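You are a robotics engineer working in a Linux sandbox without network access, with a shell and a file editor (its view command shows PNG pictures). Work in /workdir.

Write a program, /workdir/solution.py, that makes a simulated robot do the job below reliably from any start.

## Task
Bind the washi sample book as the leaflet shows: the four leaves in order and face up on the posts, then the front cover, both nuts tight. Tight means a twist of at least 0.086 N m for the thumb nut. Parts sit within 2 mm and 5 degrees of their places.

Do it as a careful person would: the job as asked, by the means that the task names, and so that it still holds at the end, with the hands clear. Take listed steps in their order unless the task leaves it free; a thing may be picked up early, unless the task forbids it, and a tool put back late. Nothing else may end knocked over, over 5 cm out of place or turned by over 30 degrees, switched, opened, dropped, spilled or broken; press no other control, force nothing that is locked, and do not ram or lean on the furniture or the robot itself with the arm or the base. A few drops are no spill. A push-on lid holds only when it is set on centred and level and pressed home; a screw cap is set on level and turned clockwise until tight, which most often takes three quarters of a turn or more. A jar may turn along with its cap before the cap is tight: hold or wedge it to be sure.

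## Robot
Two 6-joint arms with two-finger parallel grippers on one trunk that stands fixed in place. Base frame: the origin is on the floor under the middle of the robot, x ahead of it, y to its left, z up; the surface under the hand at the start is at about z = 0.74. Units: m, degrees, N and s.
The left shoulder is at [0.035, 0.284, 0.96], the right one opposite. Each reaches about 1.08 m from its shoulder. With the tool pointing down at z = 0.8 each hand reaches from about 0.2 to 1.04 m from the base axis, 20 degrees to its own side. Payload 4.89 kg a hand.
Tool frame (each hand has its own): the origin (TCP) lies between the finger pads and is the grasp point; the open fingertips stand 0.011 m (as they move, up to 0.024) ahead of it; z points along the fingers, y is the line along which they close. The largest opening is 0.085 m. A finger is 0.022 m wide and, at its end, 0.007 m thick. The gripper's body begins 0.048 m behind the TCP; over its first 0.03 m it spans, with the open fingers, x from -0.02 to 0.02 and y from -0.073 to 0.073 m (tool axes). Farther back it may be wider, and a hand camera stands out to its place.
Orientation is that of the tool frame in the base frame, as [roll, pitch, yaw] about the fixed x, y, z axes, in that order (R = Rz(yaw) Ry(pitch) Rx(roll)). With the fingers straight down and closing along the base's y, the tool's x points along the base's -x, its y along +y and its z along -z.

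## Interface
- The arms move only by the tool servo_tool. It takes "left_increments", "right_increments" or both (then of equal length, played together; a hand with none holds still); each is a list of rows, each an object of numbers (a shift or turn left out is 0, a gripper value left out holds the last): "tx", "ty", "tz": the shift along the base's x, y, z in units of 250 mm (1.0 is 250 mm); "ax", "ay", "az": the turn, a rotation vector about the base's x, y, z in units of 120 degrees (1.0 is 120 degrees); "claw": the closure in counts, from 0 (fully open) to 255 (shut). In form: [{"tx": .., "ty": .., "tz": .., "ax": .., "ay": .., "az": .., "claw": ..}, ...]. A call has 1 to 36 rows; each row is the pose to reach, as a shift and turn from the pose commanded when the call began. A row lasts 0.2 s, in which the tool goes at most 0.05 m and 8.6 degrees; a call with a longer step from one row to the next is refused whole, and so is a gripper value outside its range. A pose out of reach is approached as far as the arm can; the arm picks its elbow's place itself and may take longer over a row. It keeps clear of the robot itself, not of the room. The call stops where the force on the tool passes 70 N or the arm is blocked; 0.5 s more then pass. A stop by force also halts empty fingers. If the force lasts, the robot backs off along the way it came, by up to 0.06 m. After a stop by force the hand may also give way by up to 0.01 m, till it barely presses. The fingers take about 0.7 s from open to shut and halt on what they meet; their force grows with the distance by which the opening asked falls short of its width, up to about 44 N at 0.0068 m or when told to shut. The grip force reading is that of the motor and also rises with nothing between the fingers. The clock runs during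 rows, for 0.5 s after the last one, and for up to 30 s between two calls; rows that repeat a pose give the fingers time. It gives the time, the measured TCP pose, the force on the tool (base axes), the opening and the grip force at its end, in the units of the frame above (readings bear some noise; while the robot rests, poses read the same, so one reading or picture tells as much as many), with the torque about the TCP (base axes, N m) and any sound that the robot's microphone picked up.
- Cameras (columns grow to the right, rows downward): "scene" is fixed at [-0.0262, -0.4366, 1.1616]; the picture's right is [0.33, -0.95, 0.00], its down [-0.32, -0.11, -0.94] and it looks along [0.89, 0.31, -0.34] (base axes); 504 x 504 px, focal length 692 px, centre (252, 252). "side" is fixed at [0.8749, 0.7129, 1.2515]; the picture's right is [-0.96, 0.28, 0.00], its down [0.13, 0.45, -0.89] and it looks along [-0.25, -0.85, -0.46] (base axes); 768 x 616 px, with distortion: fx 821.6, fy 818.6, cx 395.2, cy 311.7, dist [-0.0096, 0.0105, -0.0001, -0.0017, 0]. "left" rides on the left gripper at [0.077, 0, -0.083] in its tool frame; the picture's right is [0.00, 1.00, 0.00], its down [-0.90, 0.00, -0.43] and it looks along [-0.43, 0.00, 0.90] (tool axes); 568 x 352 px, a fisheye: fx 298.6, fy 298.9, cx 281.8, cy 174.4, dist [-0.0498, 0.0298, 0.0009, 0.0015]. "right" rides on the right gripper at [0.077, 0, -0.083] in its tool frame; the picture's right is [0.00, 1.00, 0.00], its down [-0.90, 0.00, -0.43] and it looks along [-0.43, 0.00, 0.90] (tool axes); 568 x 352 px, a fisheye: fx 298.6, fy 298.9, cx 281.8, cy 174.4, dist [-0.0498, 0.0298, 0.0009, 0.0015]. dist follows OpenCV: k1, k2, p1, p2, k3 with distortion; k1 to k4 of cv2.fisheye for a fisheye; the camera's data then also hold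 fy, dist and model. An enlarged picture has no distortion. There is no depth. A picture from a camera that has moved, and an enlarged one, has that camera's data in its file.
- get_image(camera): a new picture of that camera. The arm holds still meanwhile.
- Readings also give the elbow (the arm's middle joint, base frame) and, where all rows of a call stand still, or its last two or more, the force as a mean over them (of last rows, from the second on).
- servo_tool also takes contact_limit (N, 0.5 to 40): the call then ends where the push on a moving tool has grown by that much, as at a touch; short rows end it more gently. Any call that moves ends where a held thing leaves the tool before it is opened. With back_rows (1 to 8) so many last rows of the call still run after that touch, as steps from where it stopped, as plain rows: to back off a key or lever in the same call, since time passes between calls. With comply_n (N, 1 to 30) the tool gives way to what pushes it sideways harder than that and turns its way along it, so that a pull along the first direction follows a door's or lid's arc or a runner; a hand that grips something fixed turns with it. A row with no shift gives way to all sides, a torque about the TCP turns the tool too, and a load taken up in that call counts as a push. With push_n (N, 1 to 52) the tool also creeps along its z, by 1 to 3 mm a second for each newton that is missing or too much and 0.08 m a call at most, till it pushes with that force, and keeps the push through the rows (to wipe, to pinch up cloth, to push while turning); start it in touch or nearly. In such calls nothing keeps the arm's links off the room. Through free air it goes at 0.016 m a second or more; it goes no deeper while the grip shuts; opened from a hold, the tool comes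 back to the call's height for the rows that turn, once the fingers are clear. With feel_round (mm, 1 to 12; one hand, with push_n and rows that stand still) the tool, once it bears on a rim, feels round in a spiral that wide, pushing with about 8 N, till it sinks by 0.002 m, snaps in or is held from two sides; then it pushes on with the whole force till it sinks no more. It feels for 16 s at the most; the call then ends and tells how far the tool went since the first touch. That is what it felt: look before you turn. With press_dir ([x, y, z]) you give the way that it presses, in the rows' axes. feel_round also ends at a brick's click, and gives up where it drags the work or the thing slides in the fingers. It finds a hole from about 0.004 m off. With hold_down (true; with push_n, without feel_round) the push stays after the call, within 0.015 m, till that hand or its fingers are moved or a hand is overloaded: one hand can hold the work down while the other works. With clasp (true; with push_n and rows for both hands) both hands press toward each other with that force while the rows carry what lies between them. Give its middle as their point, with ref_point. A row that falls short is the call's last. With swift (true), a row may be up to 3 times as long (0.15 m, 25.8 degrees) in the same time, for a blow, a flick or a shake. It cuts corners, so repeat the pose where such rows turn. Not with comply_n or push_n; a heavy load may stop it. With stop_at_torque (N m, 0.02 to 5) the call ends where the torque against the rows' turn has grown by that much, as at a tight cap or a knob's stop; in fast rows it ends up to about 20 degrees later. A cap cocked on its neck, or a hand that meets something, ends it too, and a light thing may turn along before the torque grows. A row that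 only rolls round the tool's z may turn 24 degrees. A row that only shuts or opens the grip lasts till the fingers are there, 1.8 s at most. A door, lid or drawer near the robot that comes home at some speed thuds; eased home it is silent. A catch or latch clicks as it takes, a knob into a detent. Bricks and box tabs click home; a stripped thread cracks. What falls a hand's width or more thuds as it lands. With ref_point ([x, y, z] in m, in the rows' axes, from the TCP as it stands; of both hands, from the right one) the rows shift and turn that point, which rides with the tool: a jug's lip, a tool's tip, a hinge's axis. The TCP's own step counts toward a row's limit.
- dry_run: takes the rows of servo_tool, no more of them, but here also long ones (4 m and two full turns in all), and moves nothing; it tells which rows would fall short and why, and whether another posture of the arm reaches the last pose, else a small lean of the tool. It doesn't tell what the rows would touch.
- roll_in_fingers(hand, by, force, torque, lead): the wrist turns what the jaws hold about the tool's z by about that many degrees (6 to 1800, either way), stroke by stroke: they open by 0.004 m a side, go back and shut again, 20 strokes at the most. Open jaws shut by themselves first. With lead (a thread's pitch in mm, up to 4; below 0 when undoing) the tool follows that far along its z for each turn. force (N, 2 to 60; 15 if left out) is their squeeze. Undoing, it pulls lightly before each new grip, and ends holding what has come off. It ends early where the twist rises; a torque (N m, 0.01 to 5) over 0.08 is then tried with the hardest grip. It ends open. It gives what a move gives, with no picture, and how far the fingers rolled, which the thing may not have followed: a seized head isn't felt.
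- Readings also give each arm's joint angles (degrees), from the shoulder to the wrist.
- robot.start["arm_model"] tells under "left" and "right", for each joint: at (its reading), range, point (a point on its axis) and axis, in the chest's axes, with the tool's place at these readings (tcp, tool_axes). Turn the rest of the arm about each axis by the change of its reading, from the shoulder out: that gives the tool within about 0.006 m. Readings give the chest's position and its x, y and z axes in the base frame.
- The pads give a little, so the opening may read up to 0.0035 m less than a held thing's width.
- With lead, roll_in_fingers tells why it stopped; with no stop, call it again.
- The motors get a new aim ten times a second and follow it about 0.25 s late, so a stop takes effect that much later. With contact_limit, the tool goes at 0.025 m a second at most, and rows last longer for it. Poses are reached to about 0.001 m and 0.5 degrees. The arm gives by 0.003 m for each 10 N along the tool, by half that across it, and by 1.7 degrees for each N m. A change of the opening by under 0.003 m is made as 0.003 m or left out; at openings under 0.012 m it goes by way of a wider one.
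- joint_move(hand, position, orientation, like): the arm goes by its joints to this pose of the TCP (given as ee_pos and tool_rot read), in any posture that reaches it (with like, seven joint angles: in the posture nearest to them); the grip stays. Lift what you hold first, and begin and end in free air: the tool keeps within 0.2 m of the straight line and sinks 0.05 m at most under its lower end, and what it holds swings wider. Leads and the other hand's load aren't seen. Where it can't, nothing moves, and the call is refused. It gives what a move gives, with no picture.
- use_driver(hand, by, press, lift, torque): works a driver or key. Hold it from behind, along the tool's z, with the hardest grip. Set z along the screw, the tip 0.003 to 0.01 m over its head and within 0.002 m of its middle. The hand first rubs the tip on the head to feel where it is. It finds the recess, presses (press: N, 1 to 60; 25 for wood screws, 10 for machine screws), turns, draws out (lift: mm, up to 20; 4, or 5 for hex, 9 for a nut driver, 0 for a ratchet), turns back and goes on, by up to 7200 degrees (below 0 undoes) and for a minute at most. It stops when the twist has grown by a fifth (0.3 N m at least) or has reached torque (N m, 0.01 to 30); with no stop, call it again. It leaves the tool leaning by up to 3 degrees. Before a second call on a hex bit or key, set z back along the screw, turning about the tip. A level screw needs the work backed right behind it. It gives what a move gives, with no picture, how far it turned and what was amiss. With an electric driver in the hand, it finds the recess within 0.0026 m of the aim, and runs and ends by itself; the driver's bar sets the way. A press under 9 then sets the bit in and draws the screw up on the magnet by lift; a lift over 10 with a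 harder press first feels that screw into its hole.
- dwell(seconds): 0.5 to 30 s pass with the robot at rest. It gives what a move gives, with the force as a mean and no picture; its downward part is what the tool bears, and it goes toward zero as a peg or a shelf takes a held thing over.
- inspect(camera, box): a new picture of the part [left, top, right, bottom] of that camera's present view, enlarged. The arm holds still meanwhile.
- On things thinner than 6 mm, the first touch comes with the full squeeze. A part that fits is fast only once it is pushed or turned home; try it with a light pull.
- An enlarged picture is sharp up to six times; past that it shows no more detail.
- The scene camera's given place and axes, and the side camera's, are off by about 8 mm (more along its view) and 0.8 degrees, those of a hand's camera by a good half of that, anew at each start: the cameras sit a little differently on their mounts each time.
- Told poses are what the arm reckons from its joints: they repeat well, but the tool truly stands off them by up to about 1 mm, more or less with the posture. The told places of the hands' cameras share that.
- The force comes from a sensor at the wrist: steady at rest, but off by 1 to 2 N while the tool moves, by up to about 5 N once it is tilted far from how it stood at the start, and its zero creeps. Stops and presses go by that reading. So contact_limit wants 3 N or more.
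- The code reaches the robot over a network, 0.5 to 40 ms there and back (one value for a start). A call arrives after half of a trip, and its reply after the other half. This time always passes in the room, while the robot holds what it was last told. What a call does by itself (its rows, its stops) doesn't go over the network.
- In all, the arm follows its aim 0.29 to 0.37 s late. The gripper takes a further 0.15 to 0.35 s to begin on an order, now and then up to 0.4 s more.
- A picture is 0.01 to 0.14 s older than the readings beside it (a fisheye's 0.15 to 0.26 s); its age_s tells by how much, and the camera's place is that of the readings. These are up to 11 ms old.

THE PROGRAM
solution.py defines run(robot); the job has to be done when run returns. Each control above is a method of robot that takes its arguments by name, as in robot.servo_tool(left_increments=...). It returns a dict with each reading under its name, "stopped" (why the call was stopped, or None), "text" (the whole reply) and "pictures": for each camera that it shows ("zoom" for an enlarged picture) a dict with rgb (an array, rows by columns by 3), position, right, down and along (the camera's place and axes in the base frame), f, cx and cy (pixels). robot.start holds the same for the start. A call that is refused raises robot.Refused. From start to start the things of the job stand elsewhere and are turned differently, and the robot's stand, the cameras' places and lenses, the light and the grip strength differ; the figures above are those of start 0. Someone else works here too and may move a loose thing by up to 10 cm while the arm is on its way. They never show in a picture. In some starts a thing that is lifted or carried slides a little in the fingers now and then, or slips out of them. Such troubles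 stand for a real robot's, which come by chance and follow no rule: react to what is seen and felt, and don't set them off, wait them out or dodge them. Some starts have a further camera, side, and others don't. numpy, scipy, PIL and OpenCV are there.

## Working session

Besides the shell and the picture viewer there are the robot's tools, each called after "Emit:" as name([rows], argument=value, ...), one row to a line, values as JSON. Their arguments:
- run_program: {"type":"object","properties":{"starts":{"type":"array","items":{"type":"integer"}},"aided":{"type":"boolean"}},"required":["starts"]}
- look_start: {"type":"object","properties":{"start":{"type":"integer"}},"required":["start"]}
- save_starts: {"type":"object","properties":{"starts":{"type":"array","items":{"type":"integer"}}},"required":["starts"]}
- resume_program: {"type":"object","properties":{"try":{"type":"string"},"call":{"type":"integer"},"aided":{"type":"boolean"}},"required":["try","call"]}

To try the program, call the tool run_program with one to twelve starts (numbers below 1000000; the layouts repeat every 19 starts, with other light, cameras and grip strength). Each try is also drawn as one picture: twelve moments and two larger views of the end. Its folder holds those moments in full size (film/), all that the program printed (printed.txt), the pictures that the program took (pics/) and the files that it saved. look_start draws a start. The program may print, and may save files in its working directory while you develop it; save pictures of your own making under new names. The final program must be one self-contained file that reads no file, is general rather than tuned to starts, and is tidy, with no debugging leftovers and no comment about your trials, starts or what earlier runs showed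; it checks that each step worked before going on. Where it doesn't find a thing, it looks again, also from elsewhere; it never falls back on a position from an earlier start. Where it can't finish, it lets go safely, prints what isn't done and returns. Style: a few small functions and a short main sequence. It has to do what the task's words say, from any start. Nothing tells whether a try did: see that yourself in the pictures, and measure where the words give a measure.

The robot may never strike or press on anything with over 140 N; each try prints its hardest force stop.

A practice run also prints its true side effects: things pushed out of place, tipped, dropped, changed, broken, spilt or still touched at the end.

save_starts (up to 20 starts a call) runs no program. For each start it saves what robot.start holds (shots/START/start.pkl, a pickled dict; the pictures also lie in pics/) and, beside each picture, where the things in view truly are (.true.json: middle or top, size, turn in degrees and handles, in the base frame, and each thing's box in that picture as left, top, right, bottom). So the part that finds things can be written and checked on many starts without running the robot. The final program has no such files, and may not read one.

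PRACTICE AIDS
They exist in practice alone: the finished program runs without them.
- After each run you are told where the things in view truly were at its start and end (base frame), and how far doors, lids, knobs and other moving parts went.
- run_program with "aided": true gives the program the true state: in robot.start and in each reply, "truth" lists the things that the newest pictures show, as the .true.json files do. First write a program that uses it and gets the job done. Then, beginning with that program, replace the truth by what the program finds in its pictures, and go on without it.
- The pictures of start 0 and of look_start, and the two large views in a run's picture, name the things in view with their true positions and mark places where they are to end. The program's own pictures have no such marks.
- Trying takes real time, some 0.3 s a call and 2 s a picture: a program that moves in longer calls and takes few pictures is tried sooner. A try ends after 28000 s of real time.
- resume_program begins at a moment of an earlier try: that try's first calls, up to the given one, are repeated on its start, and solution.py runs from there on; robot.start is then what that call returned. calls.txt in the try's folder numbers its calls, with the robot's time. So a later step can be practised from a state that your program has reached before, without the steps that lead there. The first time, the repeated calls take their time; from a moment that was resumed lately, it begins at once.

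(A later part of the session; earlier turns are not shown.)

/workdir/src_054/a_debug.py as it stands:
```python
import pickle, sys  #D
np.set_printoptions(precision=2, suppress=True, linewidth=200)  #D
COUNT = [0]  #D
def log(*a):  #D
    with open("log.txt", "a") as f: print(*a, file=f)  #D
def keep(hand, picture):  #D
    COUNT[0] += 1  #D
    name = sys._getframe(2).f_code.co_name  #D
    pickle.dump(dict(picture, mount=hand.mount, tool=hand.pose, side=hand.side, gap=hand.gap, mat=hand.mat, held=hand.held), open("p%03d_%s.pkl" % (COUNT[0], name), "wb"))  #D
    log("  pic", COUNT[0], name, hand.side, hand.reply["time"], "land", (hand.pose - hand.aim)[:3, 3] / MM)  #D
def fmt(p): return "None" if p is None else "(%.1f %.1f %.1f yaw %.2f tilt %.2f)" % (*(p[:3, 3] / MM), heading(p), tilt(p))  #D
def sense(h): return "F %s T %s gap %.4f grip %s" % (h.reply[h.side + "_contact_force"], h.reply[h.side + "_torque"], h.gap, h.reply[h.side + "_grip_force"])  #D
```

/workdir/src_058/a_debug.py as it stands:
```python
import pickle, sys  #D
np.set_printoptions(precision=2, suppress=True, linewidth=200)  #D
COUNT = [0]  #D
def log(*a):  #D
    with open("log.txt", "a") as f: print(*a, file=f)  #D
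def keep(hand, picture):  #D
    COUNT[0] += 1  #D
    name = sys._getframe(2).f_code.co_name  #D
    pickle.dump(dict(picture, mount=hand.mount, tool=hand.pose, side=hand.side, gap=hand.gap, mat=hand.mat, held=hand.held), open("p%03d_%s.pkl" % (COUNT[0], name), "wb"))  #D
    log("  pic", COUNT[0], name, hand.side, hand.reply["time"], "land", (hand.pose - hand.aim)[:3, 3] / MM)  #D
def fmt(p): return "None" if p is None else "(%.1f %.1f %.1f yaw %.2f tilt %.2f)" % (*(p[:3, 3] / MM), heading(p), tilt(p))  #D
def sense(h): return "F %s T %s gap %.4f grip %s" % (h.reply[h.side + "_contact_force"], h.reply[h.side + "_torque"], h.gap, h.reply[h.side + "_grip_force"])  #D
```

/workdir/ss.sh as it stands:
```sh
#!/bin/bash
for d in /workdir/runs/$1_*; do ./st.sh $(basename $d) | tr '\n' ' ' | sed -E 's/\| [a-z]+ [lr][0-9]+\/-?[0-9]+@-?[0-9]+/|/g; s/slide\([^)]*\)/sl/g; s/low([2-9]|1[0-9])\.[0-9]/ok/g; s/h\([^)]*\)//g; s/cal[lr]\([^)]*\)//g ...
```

```bash
cd /workdir; ./ss.sh 058; python3 fl.py $(ls -d runs/058_* | xargs -n1 basename) 2>&1 | tail -3; cat fl.py | head -20
```

```text
109 ok ok ok ok ok | nut sunk1.64 ....... 42T 32T 5T seat0.49 R | nut sunk0.00 sunk1.50 ....... 45T 25T 4T seat0.63 R 
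110 ok ok ok ok ok TIP0. MISS R | nut sunk1.90 ....... 43T 27T 45F 12T seat0.88 R | nut sunk1.66 ....... 66T 22T 27T seat0.52 R 
111 ok ok ok ok ok | nut sunk1.86 ....... 26T 18T 13T seat0.38 R | nut sunk1.46 ....... 45T 27T 4T seat0.43 R 
112 ok ok ok SLIP@185.4 R | ok ok | nut sunk1.90 ....... 32T 6T 9T seat0.76 R | nut sunk1.65 ....... 51T 9T 2T seat0.72 R 
113 SLIP@84.4 R | SLIP@122.7 R | ok ok sl ok ok ok | nut sunk1.54 ....... 57T 17T 17T seat0.36 R | nut SLIP@576.4 R | nut sunk1.92 ....... 49T 8T 5T seat0.47 R 
114 ok ok ok ok SLIP@229.4 R | R SLIP@302.2 R | ok | nut sunk1.91 ....... 57T 18T 15T seat0.70 R | nut SLIP@607.5 R | nut sunk1.90 ....... 56T 12T 8T seat0.58 R 
115 low0.3 low0.4 low0.4 low0.7 ok ok ok ok ok | nut sunk2.81 ....... 36T 34T 4T seat1.59 R | nut sunk1.91 122T ...... 238T 14T 11T seat1.16 R 
116 low0.3 low-0.5 ok sl ok SLIP@166.0 R SLIP@193.5 R | ok ok SLIP@290.8 R | ok | nut sunk1.81 ....... 41T 24T 7T seat0.35 R | nut SLIP@588.3 R MISS R | nut sunk2.64 ....... 52T 14T 6T seat0.46 R 
117 ok ok ok ok ok | nut sunk2.16 ....... 26T 28T 31T seat0.78 R | nut sunk2.16 ....... 57T 45F 24T 23T seat0.98 R 
118 SLIP@86.9 R | SLIP@123.0 R | SLIP@160.5 R | ok ok ok SLIP@301.9 R | ok ok | nut sunk1.84 ..... 87T 44F 45F . 155T 10T 9T seat0.20 R | nut SLIP@646.4 R | nut sunk1.98 ....... 58T 13T 11T seat-0.10 R 
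119 ok sl ok ok ok ok | nut SLIP@229.6 R | nut sunk1.90 ....... 50T 40T 9T seat0.64 R | nut SLIP@491.7 R | nut SLIP@514.8 R | nut SLIP@535.2 R | nut SLIP@557.8 R | nut sunk1.83 .. 240T .... 115T 24T 18T seat0.48 R 
120 ok ok sl ok ok ok | nut sunk1.80 ....... 37T 18T 2T seat0.51 R | nut sunk1.49 ....... 48T 5T 2T seat0.81 R 
import cv2,numpy as np,glob,sys
ims=[]
for d in sys.argv[1:]:
    fs=sorted(glob.glob(f'/workdir/runs/{d}/film/*.png'))
    a,b=cv2.imread(fs[0]),cv2.imread([f for f in fs if cv2.imread(f).shape==cv2.imread(fs[0]).shape][-1])
    i=cv2.resize(cv2.addWeighted(a,.5,b,.5,0),(480,480),interpolation=cv2.INTER_AREA)
    cv2.putText(i,d,(5,20),0,0.6,(0,255,255),2); ims.append(i)
while len(ims)%4: ims.append(ims[0]*0)
cv2.imwrite('/workdir/v/m.png',np.vstack([np.hstack(ims[k:k+4]) for k in range(0,len(ims),4)]))
```

```bash
cd /workdir && ls && cat build.sh final.sh && wc -l src/* && diff -r src src_058 && echo same
```

```text
__pycache__
build.sh
cat.py
dev.py
dump.py
e1.py
e10.py
e11.py
e2.py
e3.py
e4.py
e5.py
e6.py
e7.py
e8.py
e9.py
ed.py
final.sh
final_036.py
fl.py
g0.py
g1.py
kin.py
lay.py
mont.py
pics
pv.py
runs
shots
sl.sh
slippy.py
solution.py
src
src_017
src_026
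src_030
src_032
src_035
src_036
src_038
src_040
src_050
src_054
src_058
ss.sh
st.sh
start0
t1.py
t10.py
t11.py
t12.py
t13.py
t14.py
t15.py
t16.py
t17.py
t18.py
t19.py
t2.py
t20.py
t3.py
t4.py
t5.py
t6.py
t7.py
t8.py
t9.py
v
x1.py
x2.py
xlib.py
xr.py
#!/bin/bash
cd /workdir; cat src/a_base.py src/a_debug.py src/b_parts.py src/b_view.py src/c_vision.py src/d_hand.py src/e_desk.py src/f_sheets.py $(ls src/g_*.py 2>/dev/null) ${1:-src/h_main.py} > solution.py; python3 -m py_compile solution.py && wc -l solution.py
#!/bin/bash
cd /workdir; ./build.sh >/dev/null; grep -v '#D$' solution.py > /tmp/final.py; cp /tmp/final.py solution.py; python3 -m py_compile solution.py && wc -l solution.py
   67 src/a_base.py
   12 src/a_debug.py
   90 src/b_parts.py
   37 src/b_view.py
  220 src/c_vision.py
  204 src/d_hand.py
  204 src/e_desk.py
  189 src/f_sheets.py
  220 src/g_nuts.py
   19 src/h_main.py
 1262 total
same
```

View /workdir/v/m.png

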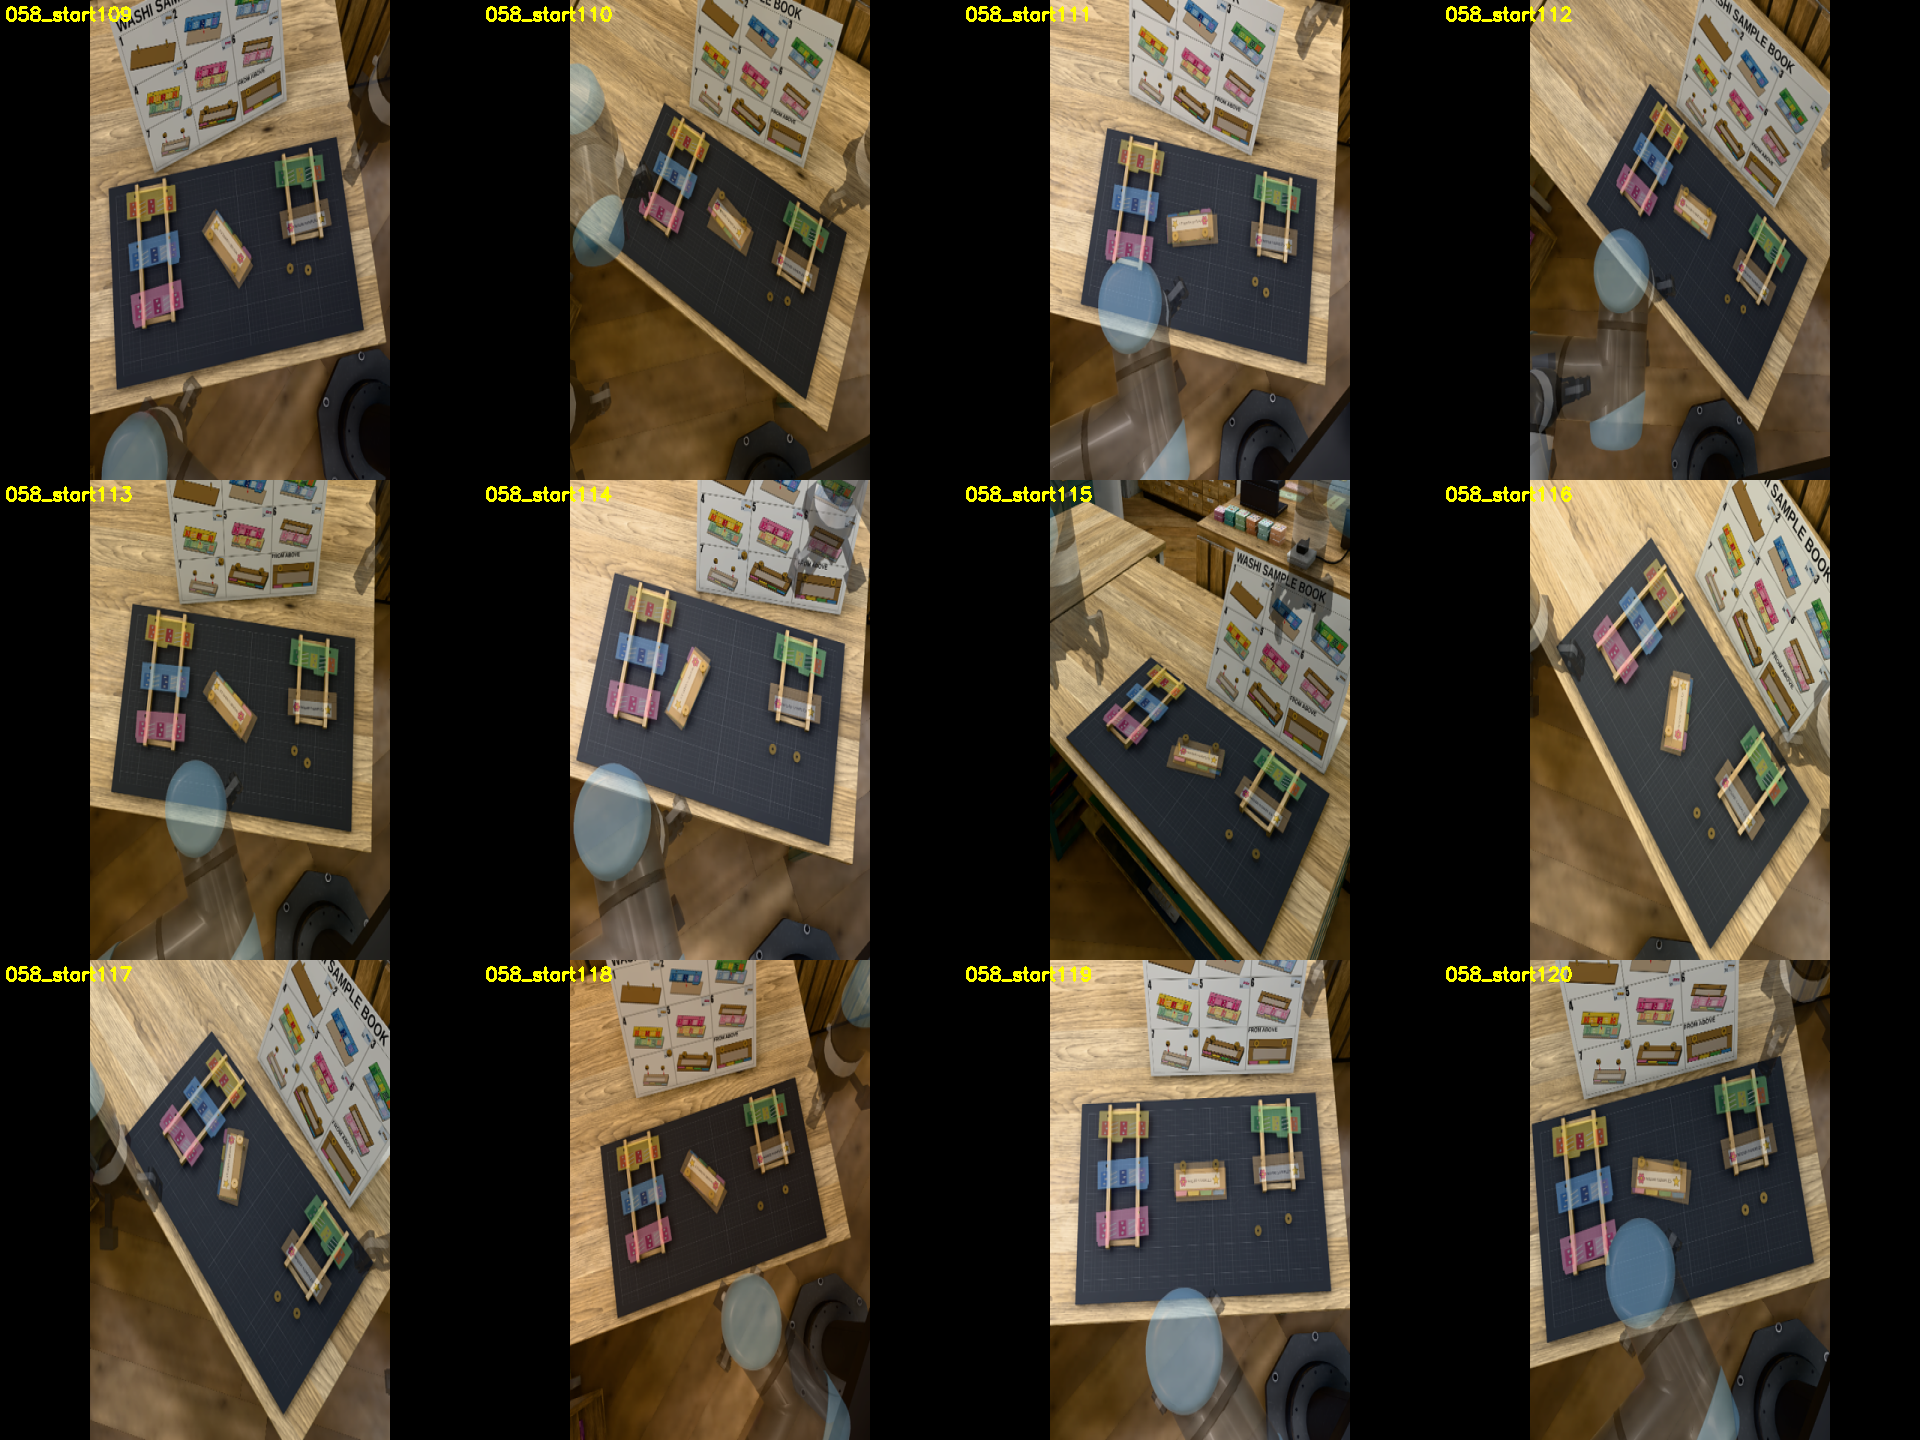

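```bash
cd /workdir && ./final.sh && awk 'length>120' solution.py | wc -l && sed -n 1,420p solution.py
```

```text
1218 solution.py
0
"""Binds the washi sample book: four leaves and the front cover onto the posts, then both thumb nuts tight.

All things are found and measured with the hands' cameras. Poses are 4 x 4 matrices in the base frame.
"""
import itertools

import cv2
import numpy as np
from scipy.spatial.transform import Rotation

MM = 0.001


def frame(at=(0, 0, 0), yaw=0.0, pitch=0.0, roll=0.0):
    pose = np.eye(4)
    pose[:3, :3] = Rotation.from_euler("xyz", [roll, pitch, yaw], degrees=True).as_matrix()
    pose[:3, 3] = at
    return pose


def screw(six):
    """The pose made of a shift (m) and a rotation vector (rad)."""
    pose = np.eye(4)
    pose[:3, :3] = Rotation.from_rotvec(six[3:6]).as_matrix()
    pose[:3, 3] = six[:3]
    return pose


def inverse(pose):
    return np.linalg.inv(pose)


def apply(pose, points):
    return np.asarray(points, float) @ pose[:3, :3].T + pose[:3, 3]


def lifted(pose, height):
    return frame((0, 0, height)) @ pose


def heading(pose):
    return np.degrees(np.arctan2(pose[1, 0], pose[0, 0]))


def tilt(pose):
    return np.degrees(np.arccos(np.clip(abs(pose[2, 2]), 0, 1)))


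def distance(pose, other):
    """How far apart two poses are, seen from above."""
    return np.linalg.norm(pose[:2, 3] - other[:2, 3])


def levelled(pose):
    return frame(pose[:3, 3], heading(pose))


def unit(vectors):
    return vectors / np.maximum(np.linalg.norm(vectors, axis=-1, keepdims=True), 1e-12)


def wrapped(degrees):
    return (degrees + 180) % 360 - 180


def grid(xs, ys):
    return np.array([(x, y, 0) for x in xs for y in ys]) * MM


# ---------------------------------------------------------------- the parts
# A part's frame lies in the middle of its top face. On a sheet, x runs along it and y to its spine.

HOLES = np.array([[-45, 16, 0], [45, 16, 0]]) * MM
POST_HEIGHT = 18 * MM
MAT_COLOUR, MAT_SIZE = (50, 52, 56), np.array([680, 360]) * MM


def edge(start, end):
    """Points along a straight edge (mm) that has the part on its left, with their outward normals."""
    start, end = np.array(start, float), np.array(end, float)
    length = np.linalg.norm(end - start)
    way = (end - start) / length
    return [[*(start + s * way), way[1], -way[0]] for s in np.arange(2, length - 1.9, 2)]


def rim(centre, radius, count, outward=1):
    ways = [(np.cos(a), np.sin(a)) for a in np.linspace(0, 2 * np.pi, count, endpoint=False)]
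    return [[centre[0] + radius * c, centre[1] + radius * s, outward * c, outward * s] for c, s in ways]


class Part:
    """Outline and colours of a part's top face; all arguments are in mm."""

    def __init__(self, name, thickness, width, sides, plain, paint, extent):
        self.name, self.thickness, self.width = name, thickness * MM, width * MM
        outline = np.array([point for side in sides for point in side])
        self.side = np.concatenate([[k] * len(side) for k, side in enumerate(sides)])
        self.points = np.c_[outline[:, :2] * MM, np.zeros(len(outline))]
        self.normals = np.c_[outline[:, 2:], np.zeros(len(outline))]
        self.plain = np.c_[np.array(plain) * MM, np.zeros(len(plain))]
        self.paint, self.extent = paint, np.array(extent) * MM
        self.round = len(sides) < 4

    def drawing(self, step):
        """How the part looks on the mat from above, at one pixel a step."""
        counts = 2 * np.round(self.extent / step).astype(int) + 1
        x, y = np.meshgrid(*[(np.arange(4 * n) - 2 * n + 0.5) * step / 4 / MM for n in counts])
        fine = np.full((*x.shape, 3), MAT_COLOUR, np.float32)
        for shape, colour in self.paint:
            if len(shape) == 1:
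                fine[np.hypot(x, y) < shape[0]] = colour
            else:
                fine[(x > shape[0]) & (x < shape[1]) & (y > shape[2]) & (y < shape[3])] = colour
        return cv2.resize(fine, tuple(counts.tolist()), interpolation=cv2.INTER_AREA)


def sheet(name, thickness, colour, patches=(), tab=None, fore=-25, holes=True):
    paint = [((-70, 70, fore, 25), colour), *patches]
    fore_edge = edge((-70, fore), (70, fore))
    if tab is not None:
        paint.append(((tab - 15, tab + 15, fore - 8, fore), colour))
        fore_edge = [point for point in fore_edge if abs(point[0] - tab) > 18]
        fore_edge += edge((tab - 14, fore - 8), (tab + 14, fore - 8))
    sides = [edge((70, 25), (-70, 25)), fore_edge, edge((70, fore), (70, 25)), edge((-70, 25), (-70, fore))]
    sides += [rim(hole / MM, 3.25, 12, -1) for hole in HOLES if holes]
    plain = [(x, y) for x in (-62, -34, -20, -7, 7, 20, 34, 62) for y in (11, 16, 21)]
    part = Part(name, thickness, 25 - fore, sides, plain, paint, (80, 42))
    part.tab = tab
    return part


def leaf(name, tab, colour, swatches):
    patches = [((25.8 * k - 10, 25.8 * k + 10, -21.5, 5.5), c) for k, c in enumerate(swatches, -2)]
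    return sheet(name + " leaf", 2, colour, patches, tab)


def nut_face(name, extent):
    return Part(name, 11, 18, [rim((0, 0), 9, 48), rim((0, 0), 2.8, 32, -1)], [p[:2] for p in rim((0, 0), 5.8, 12)],
                [((9,), (220, 175, 80)), ((2.8,), (25, 20, 10))], (extent, extent))


BROWN = (178, 143, 91)
BACK = sheet("back cover", 3, BROWN, fore=-33, holes=False)
BLUE = leaf("blue", 51.4, (118, 174, 225),
            [(87, 141, 207), (167, 204, 233), (80, 101, 158), (198, 221, 234), (144, 146, 203)])
GREEN = leaf("green", 17.1, (124, 195, 119),
             [(79, 141, 93), (170, 209, 120), (216, 211, 92), (95, 130, 105), (213, 119, 69)])
YELLOW = leaf("yellow", -17.1, (230, 205, 95),
              [(230, 118, 85), (236, 185, 113), (218, 92, 89), (235, 215, 135), (228, 107, 69)])
PINK = leaf("pink", -51.4, (230, 146, 177),
            [(227, 115, 153), (234, 176, 197), (215, 91, 135), (234, 198, 210), (209, 88, 133)])
FRONT = sheet("front cover", 3, BROWN, [((-55, 55, -22, 4), (222, 219, 206)), ((-54, -37, -17, -1), (187, 91, 114)),
                                        ((39, 51, -15, -3), (202, 166, 54))])
LEAFLET_ORDER = [BLUE, GREEN, YELLOW, PINK, FRONT]
NUT = nut_face("thumb nut", 14)
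BORE = nut_face("thumb nut's middle", 6)
KNURL = 8 * MM  # the height of a nut without the collar under it


class View:
    """A picture with the pose of its camera."""

    def __init__(self, picture, pose):
        self.picture, self.pose = picture, pose
        self.rgb = cv2.GaussianBlur(np.asarray(picture["rgb"], np.float32), (0, 0), 0.7)

    def project(self, points, camera=None):
        camera = self.pose if camera is None else camera
        local = (np.asarray(points, float) - camera[:3, 3]) @ camera[:3, :3]
        flat = local[..., :2] / np.maximum(local[..., 2:], 1e-4)
        picture = self.picture
        if picture.get("model") == "fisheye":
            radius = np.maximum(np.linalg.norm(flat, axis=-1, keepdims=True), 1e-9)
            angle = np.arctan(radius)
            flat = flat / radius * angle * np.polyval([*picture["dist"][3::-1], 1], angle ** 2)
        return flat * [picture["f"], picture.get("fy", picture["f"])] + [picture["cx"] - 0.5, picture["cy"] - 0.5]

    def holds(self, pixels):
        height, width = self.rgb.shape[:2]
        return np.all((pixels >= 1) & (pixels <= [width - 2, height - 2]), axis=-1)

    def colours(self, pixels):
        table = np.clip(pixels, -9, 9999).astype(np.float32).reshape(-1, pixels.shape[-2], 2)
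        found = cv2.remap(self.rgb, table, None, cv2.INTER_LINEAR, borderMode=cv2.BORDER_REPLICATE)
        return found.reshape(*pixels.shape[:-1], 3)

    def plan(self, plane, half, step):
        """The picture redrawn on a plane, with columns along its x and rows along its y."""
        size = 2 * round(half / step) + 1
        ticks = (np.arange(2 * size) - size + 0.5) * step / 2
        x, y = np.meshgrid(ticks, ticks)
        pixels = self.project(apply(plane, np.dstack([x, y, 0 * x])))
        fine = np.where(self.holds(pixels)[..., None], self.colours(pixels), np.float32(MAT_COLOUR))
        return cv2.resize(fine, (size, size), interpolation=cv2.INTER_AREA)


# ---------------------------------------------------------------- seeing parts in pictures

FREE, LEVEL = 0.05, 1e-6  # how far a fit may tilt a part (rad)


def solve(residuals, guess, spread, scale, rounds=4):
    """Robust least squares; spread tells how far each unknown may be expected to lie from zero."""
    guess, stiffness = np.array(guess, float), 1 / np.square(spread)
    for _ in range(rounds):
        errors = residuals(guess)
        slopes = np.column_stack([(residuals(guess + nudge) - errors) / 1e-6 for nudge in 1e-6 * np.eye(len(guess))])
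        weights = 1 / (scale + errors ** 2 / scale) ** 2
        guess -= np.linalg.solve(slopes.T @ (weights[:, None] * slopes) + np.diag(stiffness),
                                 slopes.T @ (weights * errors) + stiffness * guess)
    return guess


def likeness(colours, own):
    """1 for the colour own, also in some shade, and 0 for a clearly different one."""
    change = np.log(colours + 15) - np.log(own + 15)
    shade = change.mean(-1)
    return np.exp(-np.square(change - shade[..., None]).sum(-1) / 0.25 ** 2 - (shade / 0.55) ** 2)


def cluttered(view, points):
    """At which points a picture shows something else than the bare mat."""
    change = np.log(view.colours(view.project(points)) + 15) - np.log(np.add(MAT_COLOUR, 15))
    shade = change.mean(-1)
    return (np.linalg.norm(change - shade[..., None], axis=-1) > 0.25) & (shade > -0.4) | (shade > 0.9)


def find_mat(views, plane):
    """The work mat's pose on a plane: where the pictures get lighter outward all along its outline."""
    step, ticks = 5 * MM, range(-600, 601, 5)
    points = apply(plane, grid(ticks, ticks)).reshape(len(ticks), -1, 3).swapaxes(0, 1)
    rises = 0
    for view in views:
        pixels = view.project(points)
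        light = cv2.GaussianBlur(np.log(view.colours(pixels).mean(-1) + 15), (0, 0), 1.2)
        rises += np.clip(np.gradient(light), -0.1, 0.1) * view.holds(pixels)
    outflow = np.gradient(rises[0], axis=0) + np.gradient(rises[1], axis=1)
    size, middle, peaks = np.round(MAT_SIZE / step).astype(int) + 1, len(ticks) // 2, []
    for angle in range(180):
        turned = cv2.warpAffine(outflow, cv2.getRotationMatrix2D((middle, middle), angle, 1), outflow.shape)
        _, score, _, (column, row) = cv2.minMaxLoc(cv2.blur(turned, size.tolist(), borderType=cv2.BORDER_CONSTANT))
        peaks.append((score, frame(yaw=angle) @ frame(((column - middle) * step, (row - middle) * step, 0))))
    return plane @ max(peaks, key=lambda peak: peak[0])[1]


class Edges:
    """Where a picture shows a part's own colour to end, within reach of its outline at a pose."""

    def __init__(self, view, part, pose, reach):
        pixels = view.project(apply(pose, part.points))
        along = unit(view.project(apply(pose, part.points + 1e-4 * np.cross(part.normals, [0, 0, 1]))) - pixels)
        across = along[:, ::-1] * [1, -1]
        gain = ((view.project(apply(pose, part.points + 1e-4 * part.normals)) - pixels) * across).sum(1) / 1e-4
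        across *= np.sign(gain)[:, None]
        span = np.clip(reach * abs(gain), 2, 70)
        steps = np.arange(-np.ceil(span.max()) - 3, np.ceil(span.max()) + 3.1, 0.5)
        lines = pixels[:, None] + steps[:, None] * across[:, None]
        colours = sum(view.colours(lines + shift * along[:, None]) for shift in (-1.5, 0, 1.5)) / 3
        own = likeness(colours, np.median(view.colours(view.project(apply(pose, part.plain))), axis=0))
        rise = np.linalg.norm(colours[:, 8:-4] - colours[:, 4:-8], axis=-1)
        inside, outside, steps = own[:, :-12], own[:, 12:], steps[6:-6]
        peak = (rise >= np.roll(rise, 1, 1)) & (rise >= np.roll(rise, -1, 1)) & (abs(steps) < span[:, None])
        merit = peak * np.sqrt(rise) * (part.round or np.minimum(4 * inside, 1) * (inside > 1.3 * outside))
        rows, best = np.arange(len(pixels)), np.clip(merit.argmax(1), 1, len(steps) - 2)
        before, top, after = (rise[rows, best + k] for k in (-1, 0, 1))
        offset = steps[best] + np.clip(0.25 * (after - before) / np.maximum(2 * top - before - after, 1e-6), -0.5, 0.5)
        found = (merit[rows, best] > 2) & view.holds(pixels)
        self.view, self.points, self.side = view, part.points[found], part.side[found]
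        self.pixels, self.across = (pixels + offset[:, None] * across)[found], across[found]
        self.scale, self.gain = np.maximum(span[found] / 4, 0.7), abs(gain[found])

    def errors(self, pose, camera=None):
        return ((self.view.project(apply(pose, self.points), camera) - self.pixels) * self.across).sum(1)


def fit(view, part, pose, reach=4 * MM, rise=5 * MM, lean=FREE):
    """Moves a part's pose onto its edges. Also gives the share of each side of its outline that was seen."""
    change, spread = np.zeros(6), [0.02, 0.02, rise, lean, lean, 0.2]
    for span in (reach, reach * 0.7, reach / 2, reach / 4, 0.7 * MM, 0.5 * MM):
        edges = Edges(view, part, pose @ screw(change), max(span, 0.5 * MM))
        change = solve(lambda x: edges.errors(pose @ screw(x)), change, spread, edges.scale)
    pose = pose @ screw(change)
    close = abs(edges.errors(pose)) < np.maximum(0.3 * MM * edges.gain, 0.8)
    return pose, np.bincount(edges.side[close], minlength=part.side.max() + 1) / np.bincount(part.side)


def features(rgb):
    red, green, blue = np.moveaxis(rgb, -1, 0)
    return np.dstack([(red + green + blue) / 3, red - green, (red + green) / 2 - blue]).astype(np.float32)


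def match(plan, drawing):
    """Normalised correlation of a drawing with each place of a plan."""
    pattern = drawing - drawing.mean((0, 1))
    height, width = pattern.shape[:2]
    product = cv2.matchTemplate(plan, pattern / np.linalg.norm(pattern), cv2.TM_CCORR)
    variance = (cv2.blur(plan ** 2, (width, height)) - cv2.blur(plan, (width, height)) ** 2).sum(-1)
    variance = variance[height // 2:, width // 2:][:product.shape[0], :product.shape[1]]
    return product / np.sqrt((np.maximum(variance, 0) + 100) * height * width)


def search(view, part, plane, half, count=4):
    """The poses on a plane, up to half from its origin, where the picture is most like the part."""
    step = 1 * MM if part.round else 3 * MM
    drawing = features(part.drawing(step))
    plan = features(view.plan(plane, half + np.linalg.norm(part.extent), step))
    size = len(plan)
    peaks = []
    for angle in [0] if part.round else range(0, 360, 5):
        turn = cv2.getRotationMatrix2D((size // 2, size // 2), angle, 1)
        scores = match(cv2.warpAffine(plan, turn, (size, size)), drawing)
        rows, columns = np.nonzero((scores > 0.5) & (scores == cv2.dilate(scores, np.ones((9, 9)))))
        for row, column in zip(rows, columns):
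            at = (np.array([column - scores.shape[1] // 2, row - scores.shape[0] // 2, 0])) * step
            peaks.append((scores[row, column], plane @ frame(yaw=angle) @ frame(at)))
    poses = []
    for _, pose in sorted(peaks, key=lambda peak: -peak[0]):
        if len(poses) < count and all(np.linalg.norm(pose[:3, 3] - p[:3, 3]) > part.width / 2 for p in poses):
            poses.append(pose)
    return poses


def resemblance(view, part, pose):
    """The best correlation with the part's drawing close to a pose, either way round."""
    step = 1 * MM if part.round else 2 * MM
    drawing = features(part.drawing(step))
    plan = features(view.plan(pose, part.extent[0] + 4 * step, step))
    plan = plan[(len(plan) - len(drawing)) // 2 - 4:][:len(drawing) + 8]
    return max(match(plan, drawing).max(), match(plan[::-1, ::-1].copy(), drawing).max())


def recognised(view, part, pose, least=0.45):
    """Whether the picture is enough like a sheet at a pose, and not clearly more like another sheet."""
    rivals = [resemblance(view, other, pose) - 0.03 for other in [BACK, *LEAFLET_ORDER] if other is not part]
    return resemblance(view, part, pose) > max(least, *rivals)


def outlined(shares):
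    """Whether enough of a part's outline was seen to trust its pose."""
    return np.sort(shares[:4])[-3:].min() > 0.5


def sharpest(view, points, normals, half):
    """The level shift of an outline that lays it on the picture's edges, and how clearly it beats other shifts."""
    def sharpness(shifts):
        shifted = points + shifts[:, None]
        inner, outer = (view.colours(view.project(shifted + side * 0.17 * MM * normals)) for side in (-1, 1))
        return np.sqrt(np.linalg.norm(outer - inner, axis=-1)).mean(1)

    best, margin = np.zeros(3), None
    for span, step in ((half, 0.2 * MM), (0.25 * MM, 0.05 * MM)):
        ticks = np.arange(-span, span + step / 2, step)
        shifts = best + [(x, y, 0) for x in ticks for y in ticks]
        scores = sharpness(shifts)
        best = shifts[scores.argmax()]
        margin = margin or scores.max() / np.median(scores)
    return best, margin


def find_post(view, tip, length, half=2.4 * MM):
    """Where the tip of a post is that is expected at tip and stands out by length, and how clearly it shows."""
    away = frame(tip, np.degrees(np.arctan2(*(tip - view.pose[:3, 3])[1::-1])))
    outline = [(x, y, 0, nx, ny, 0) for x, y, nx, ny in rim((0, 0), 1.5, 24)]
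    outline += [(x, y, -1.5, nx, ny, 0) for x, y, nx, ny in rim((0, 0), 2.5, 32) if nx > -0.01]
    outline += [(0, 2.5 * side, -z, 0, side, 0) for side in (-1, 1) for z in np.linspace(1.5, length / MM, 10)]
    outline = np.array(outline)
    shift, margin = sharpest(view, apply(away, outline[:, :3] * MM), outline[:, 3:] @ away[:3, :3].T, half)
    return tip + shift, margin


def fit_nut(view, guess):
    """The pose of a standing nut close to a guess, and the shares of its rim and bore that were seen."""
    shift, _ = sharpest(view, apply(guess, NUT.points), NUT.normals @ guess[:3, :3].T, 4 * MM)
    return fit(view, NUT, frame(shift) @ guess, reach=0.8 * MM)


def brassy(colours):
    red, green, blue = np.moveaxis(colours, -1, 0)
    return (blue < 0.45 * red) & (green > 0.55 * red) & (green < 0.85 * red)


def lying_nut(view, floor, half):
    """The pose of a nut that lies on its side, or None. From above, its knurling shows as fine parallel grooves."""
    step = 0.2 * MM
    plane = lifted(floor, 0.85 * NUT.width)
    plan = view.plan(plane, half, step)
    light = np.log(plan[..., 0] + 15)
    fine = light - cv2.medianBlur(light, 5)
    slope = cv2.Sobel(fine, -1, 1, 0) + 1j * cv2.Sobel(fine, -1, 0, 1)
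    grain = np.where(brassy(cv2.blur(plan, (5, 5))), -slope ** 2 / (abs(slope) ** 2 + 0.05 ** 2), 0)
    grain = cv2.GaussianBlur(np.dstack([grain.real, grain.imag]), (0, 0), 3 * MM / step) @ [1, 1j]
    if abs(grain).max() < 0.22:
        return None
    _, patches = cv2.connectedComponents(np.uint8(abs(grain) > 0.55 * abs(grain).max()))
    rows, columns = np.nonzero(patches == patches.flat[abs(grain).argmax()])
    at = np.array([columns.mean() - len(plan) // 2, rows.mean() - len(plan) // 2, 0]) * step
    middle = plane @ frame(at, np.angle(grain[rows, columns].sum(), deg=True) / 2)
    collar = grid([-5, -5.5, -6, -6.5], range(-4, 5)) - [0, 0, 2 * MM]
    middle = max(middle, middle @ frame(yaw=180),
                 key=lambda pose: brassy(view.colours(view.project(apply(pose, collar)))).sum())
    return lifted(middle, -0.35 * NUT.width) @ frame((KNURL / 2, 0, 0), 0, 90)


def nuts_below(view, floor, half):
    """The nuts that a picture from straight above shows on a floor. A standing one may be upside down."""
    bores = search(view, BORE, lifted(floor, NUT.thickness), half)
    nuts = [pose for pose in bores if resemblance(view, BORE, pose) > 0.56]
    lying = lying_nut(view, floor, half)
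    if lying is not None and all(distance(lying, nut) > 0.8 * NUT.width for nut in nuts):
        nuts.append(lying)
    return nuts


# ---------------------------------------------------------------- the hands

PARKS = {"left": (0.42, 0.40, 1.02), "right": (0.38, -0.40, 1.02)}
FIRST_JOINTS = {"left": (0.06, 0.42, 0.96), "right": (0.06, -0.42, 0.96)}
WRIST, FULL_REACH, FULL_TWIST = 0.2419, 0.808, 168
MAT_GUESS = 0.748
CARRY = 32 * MM
```

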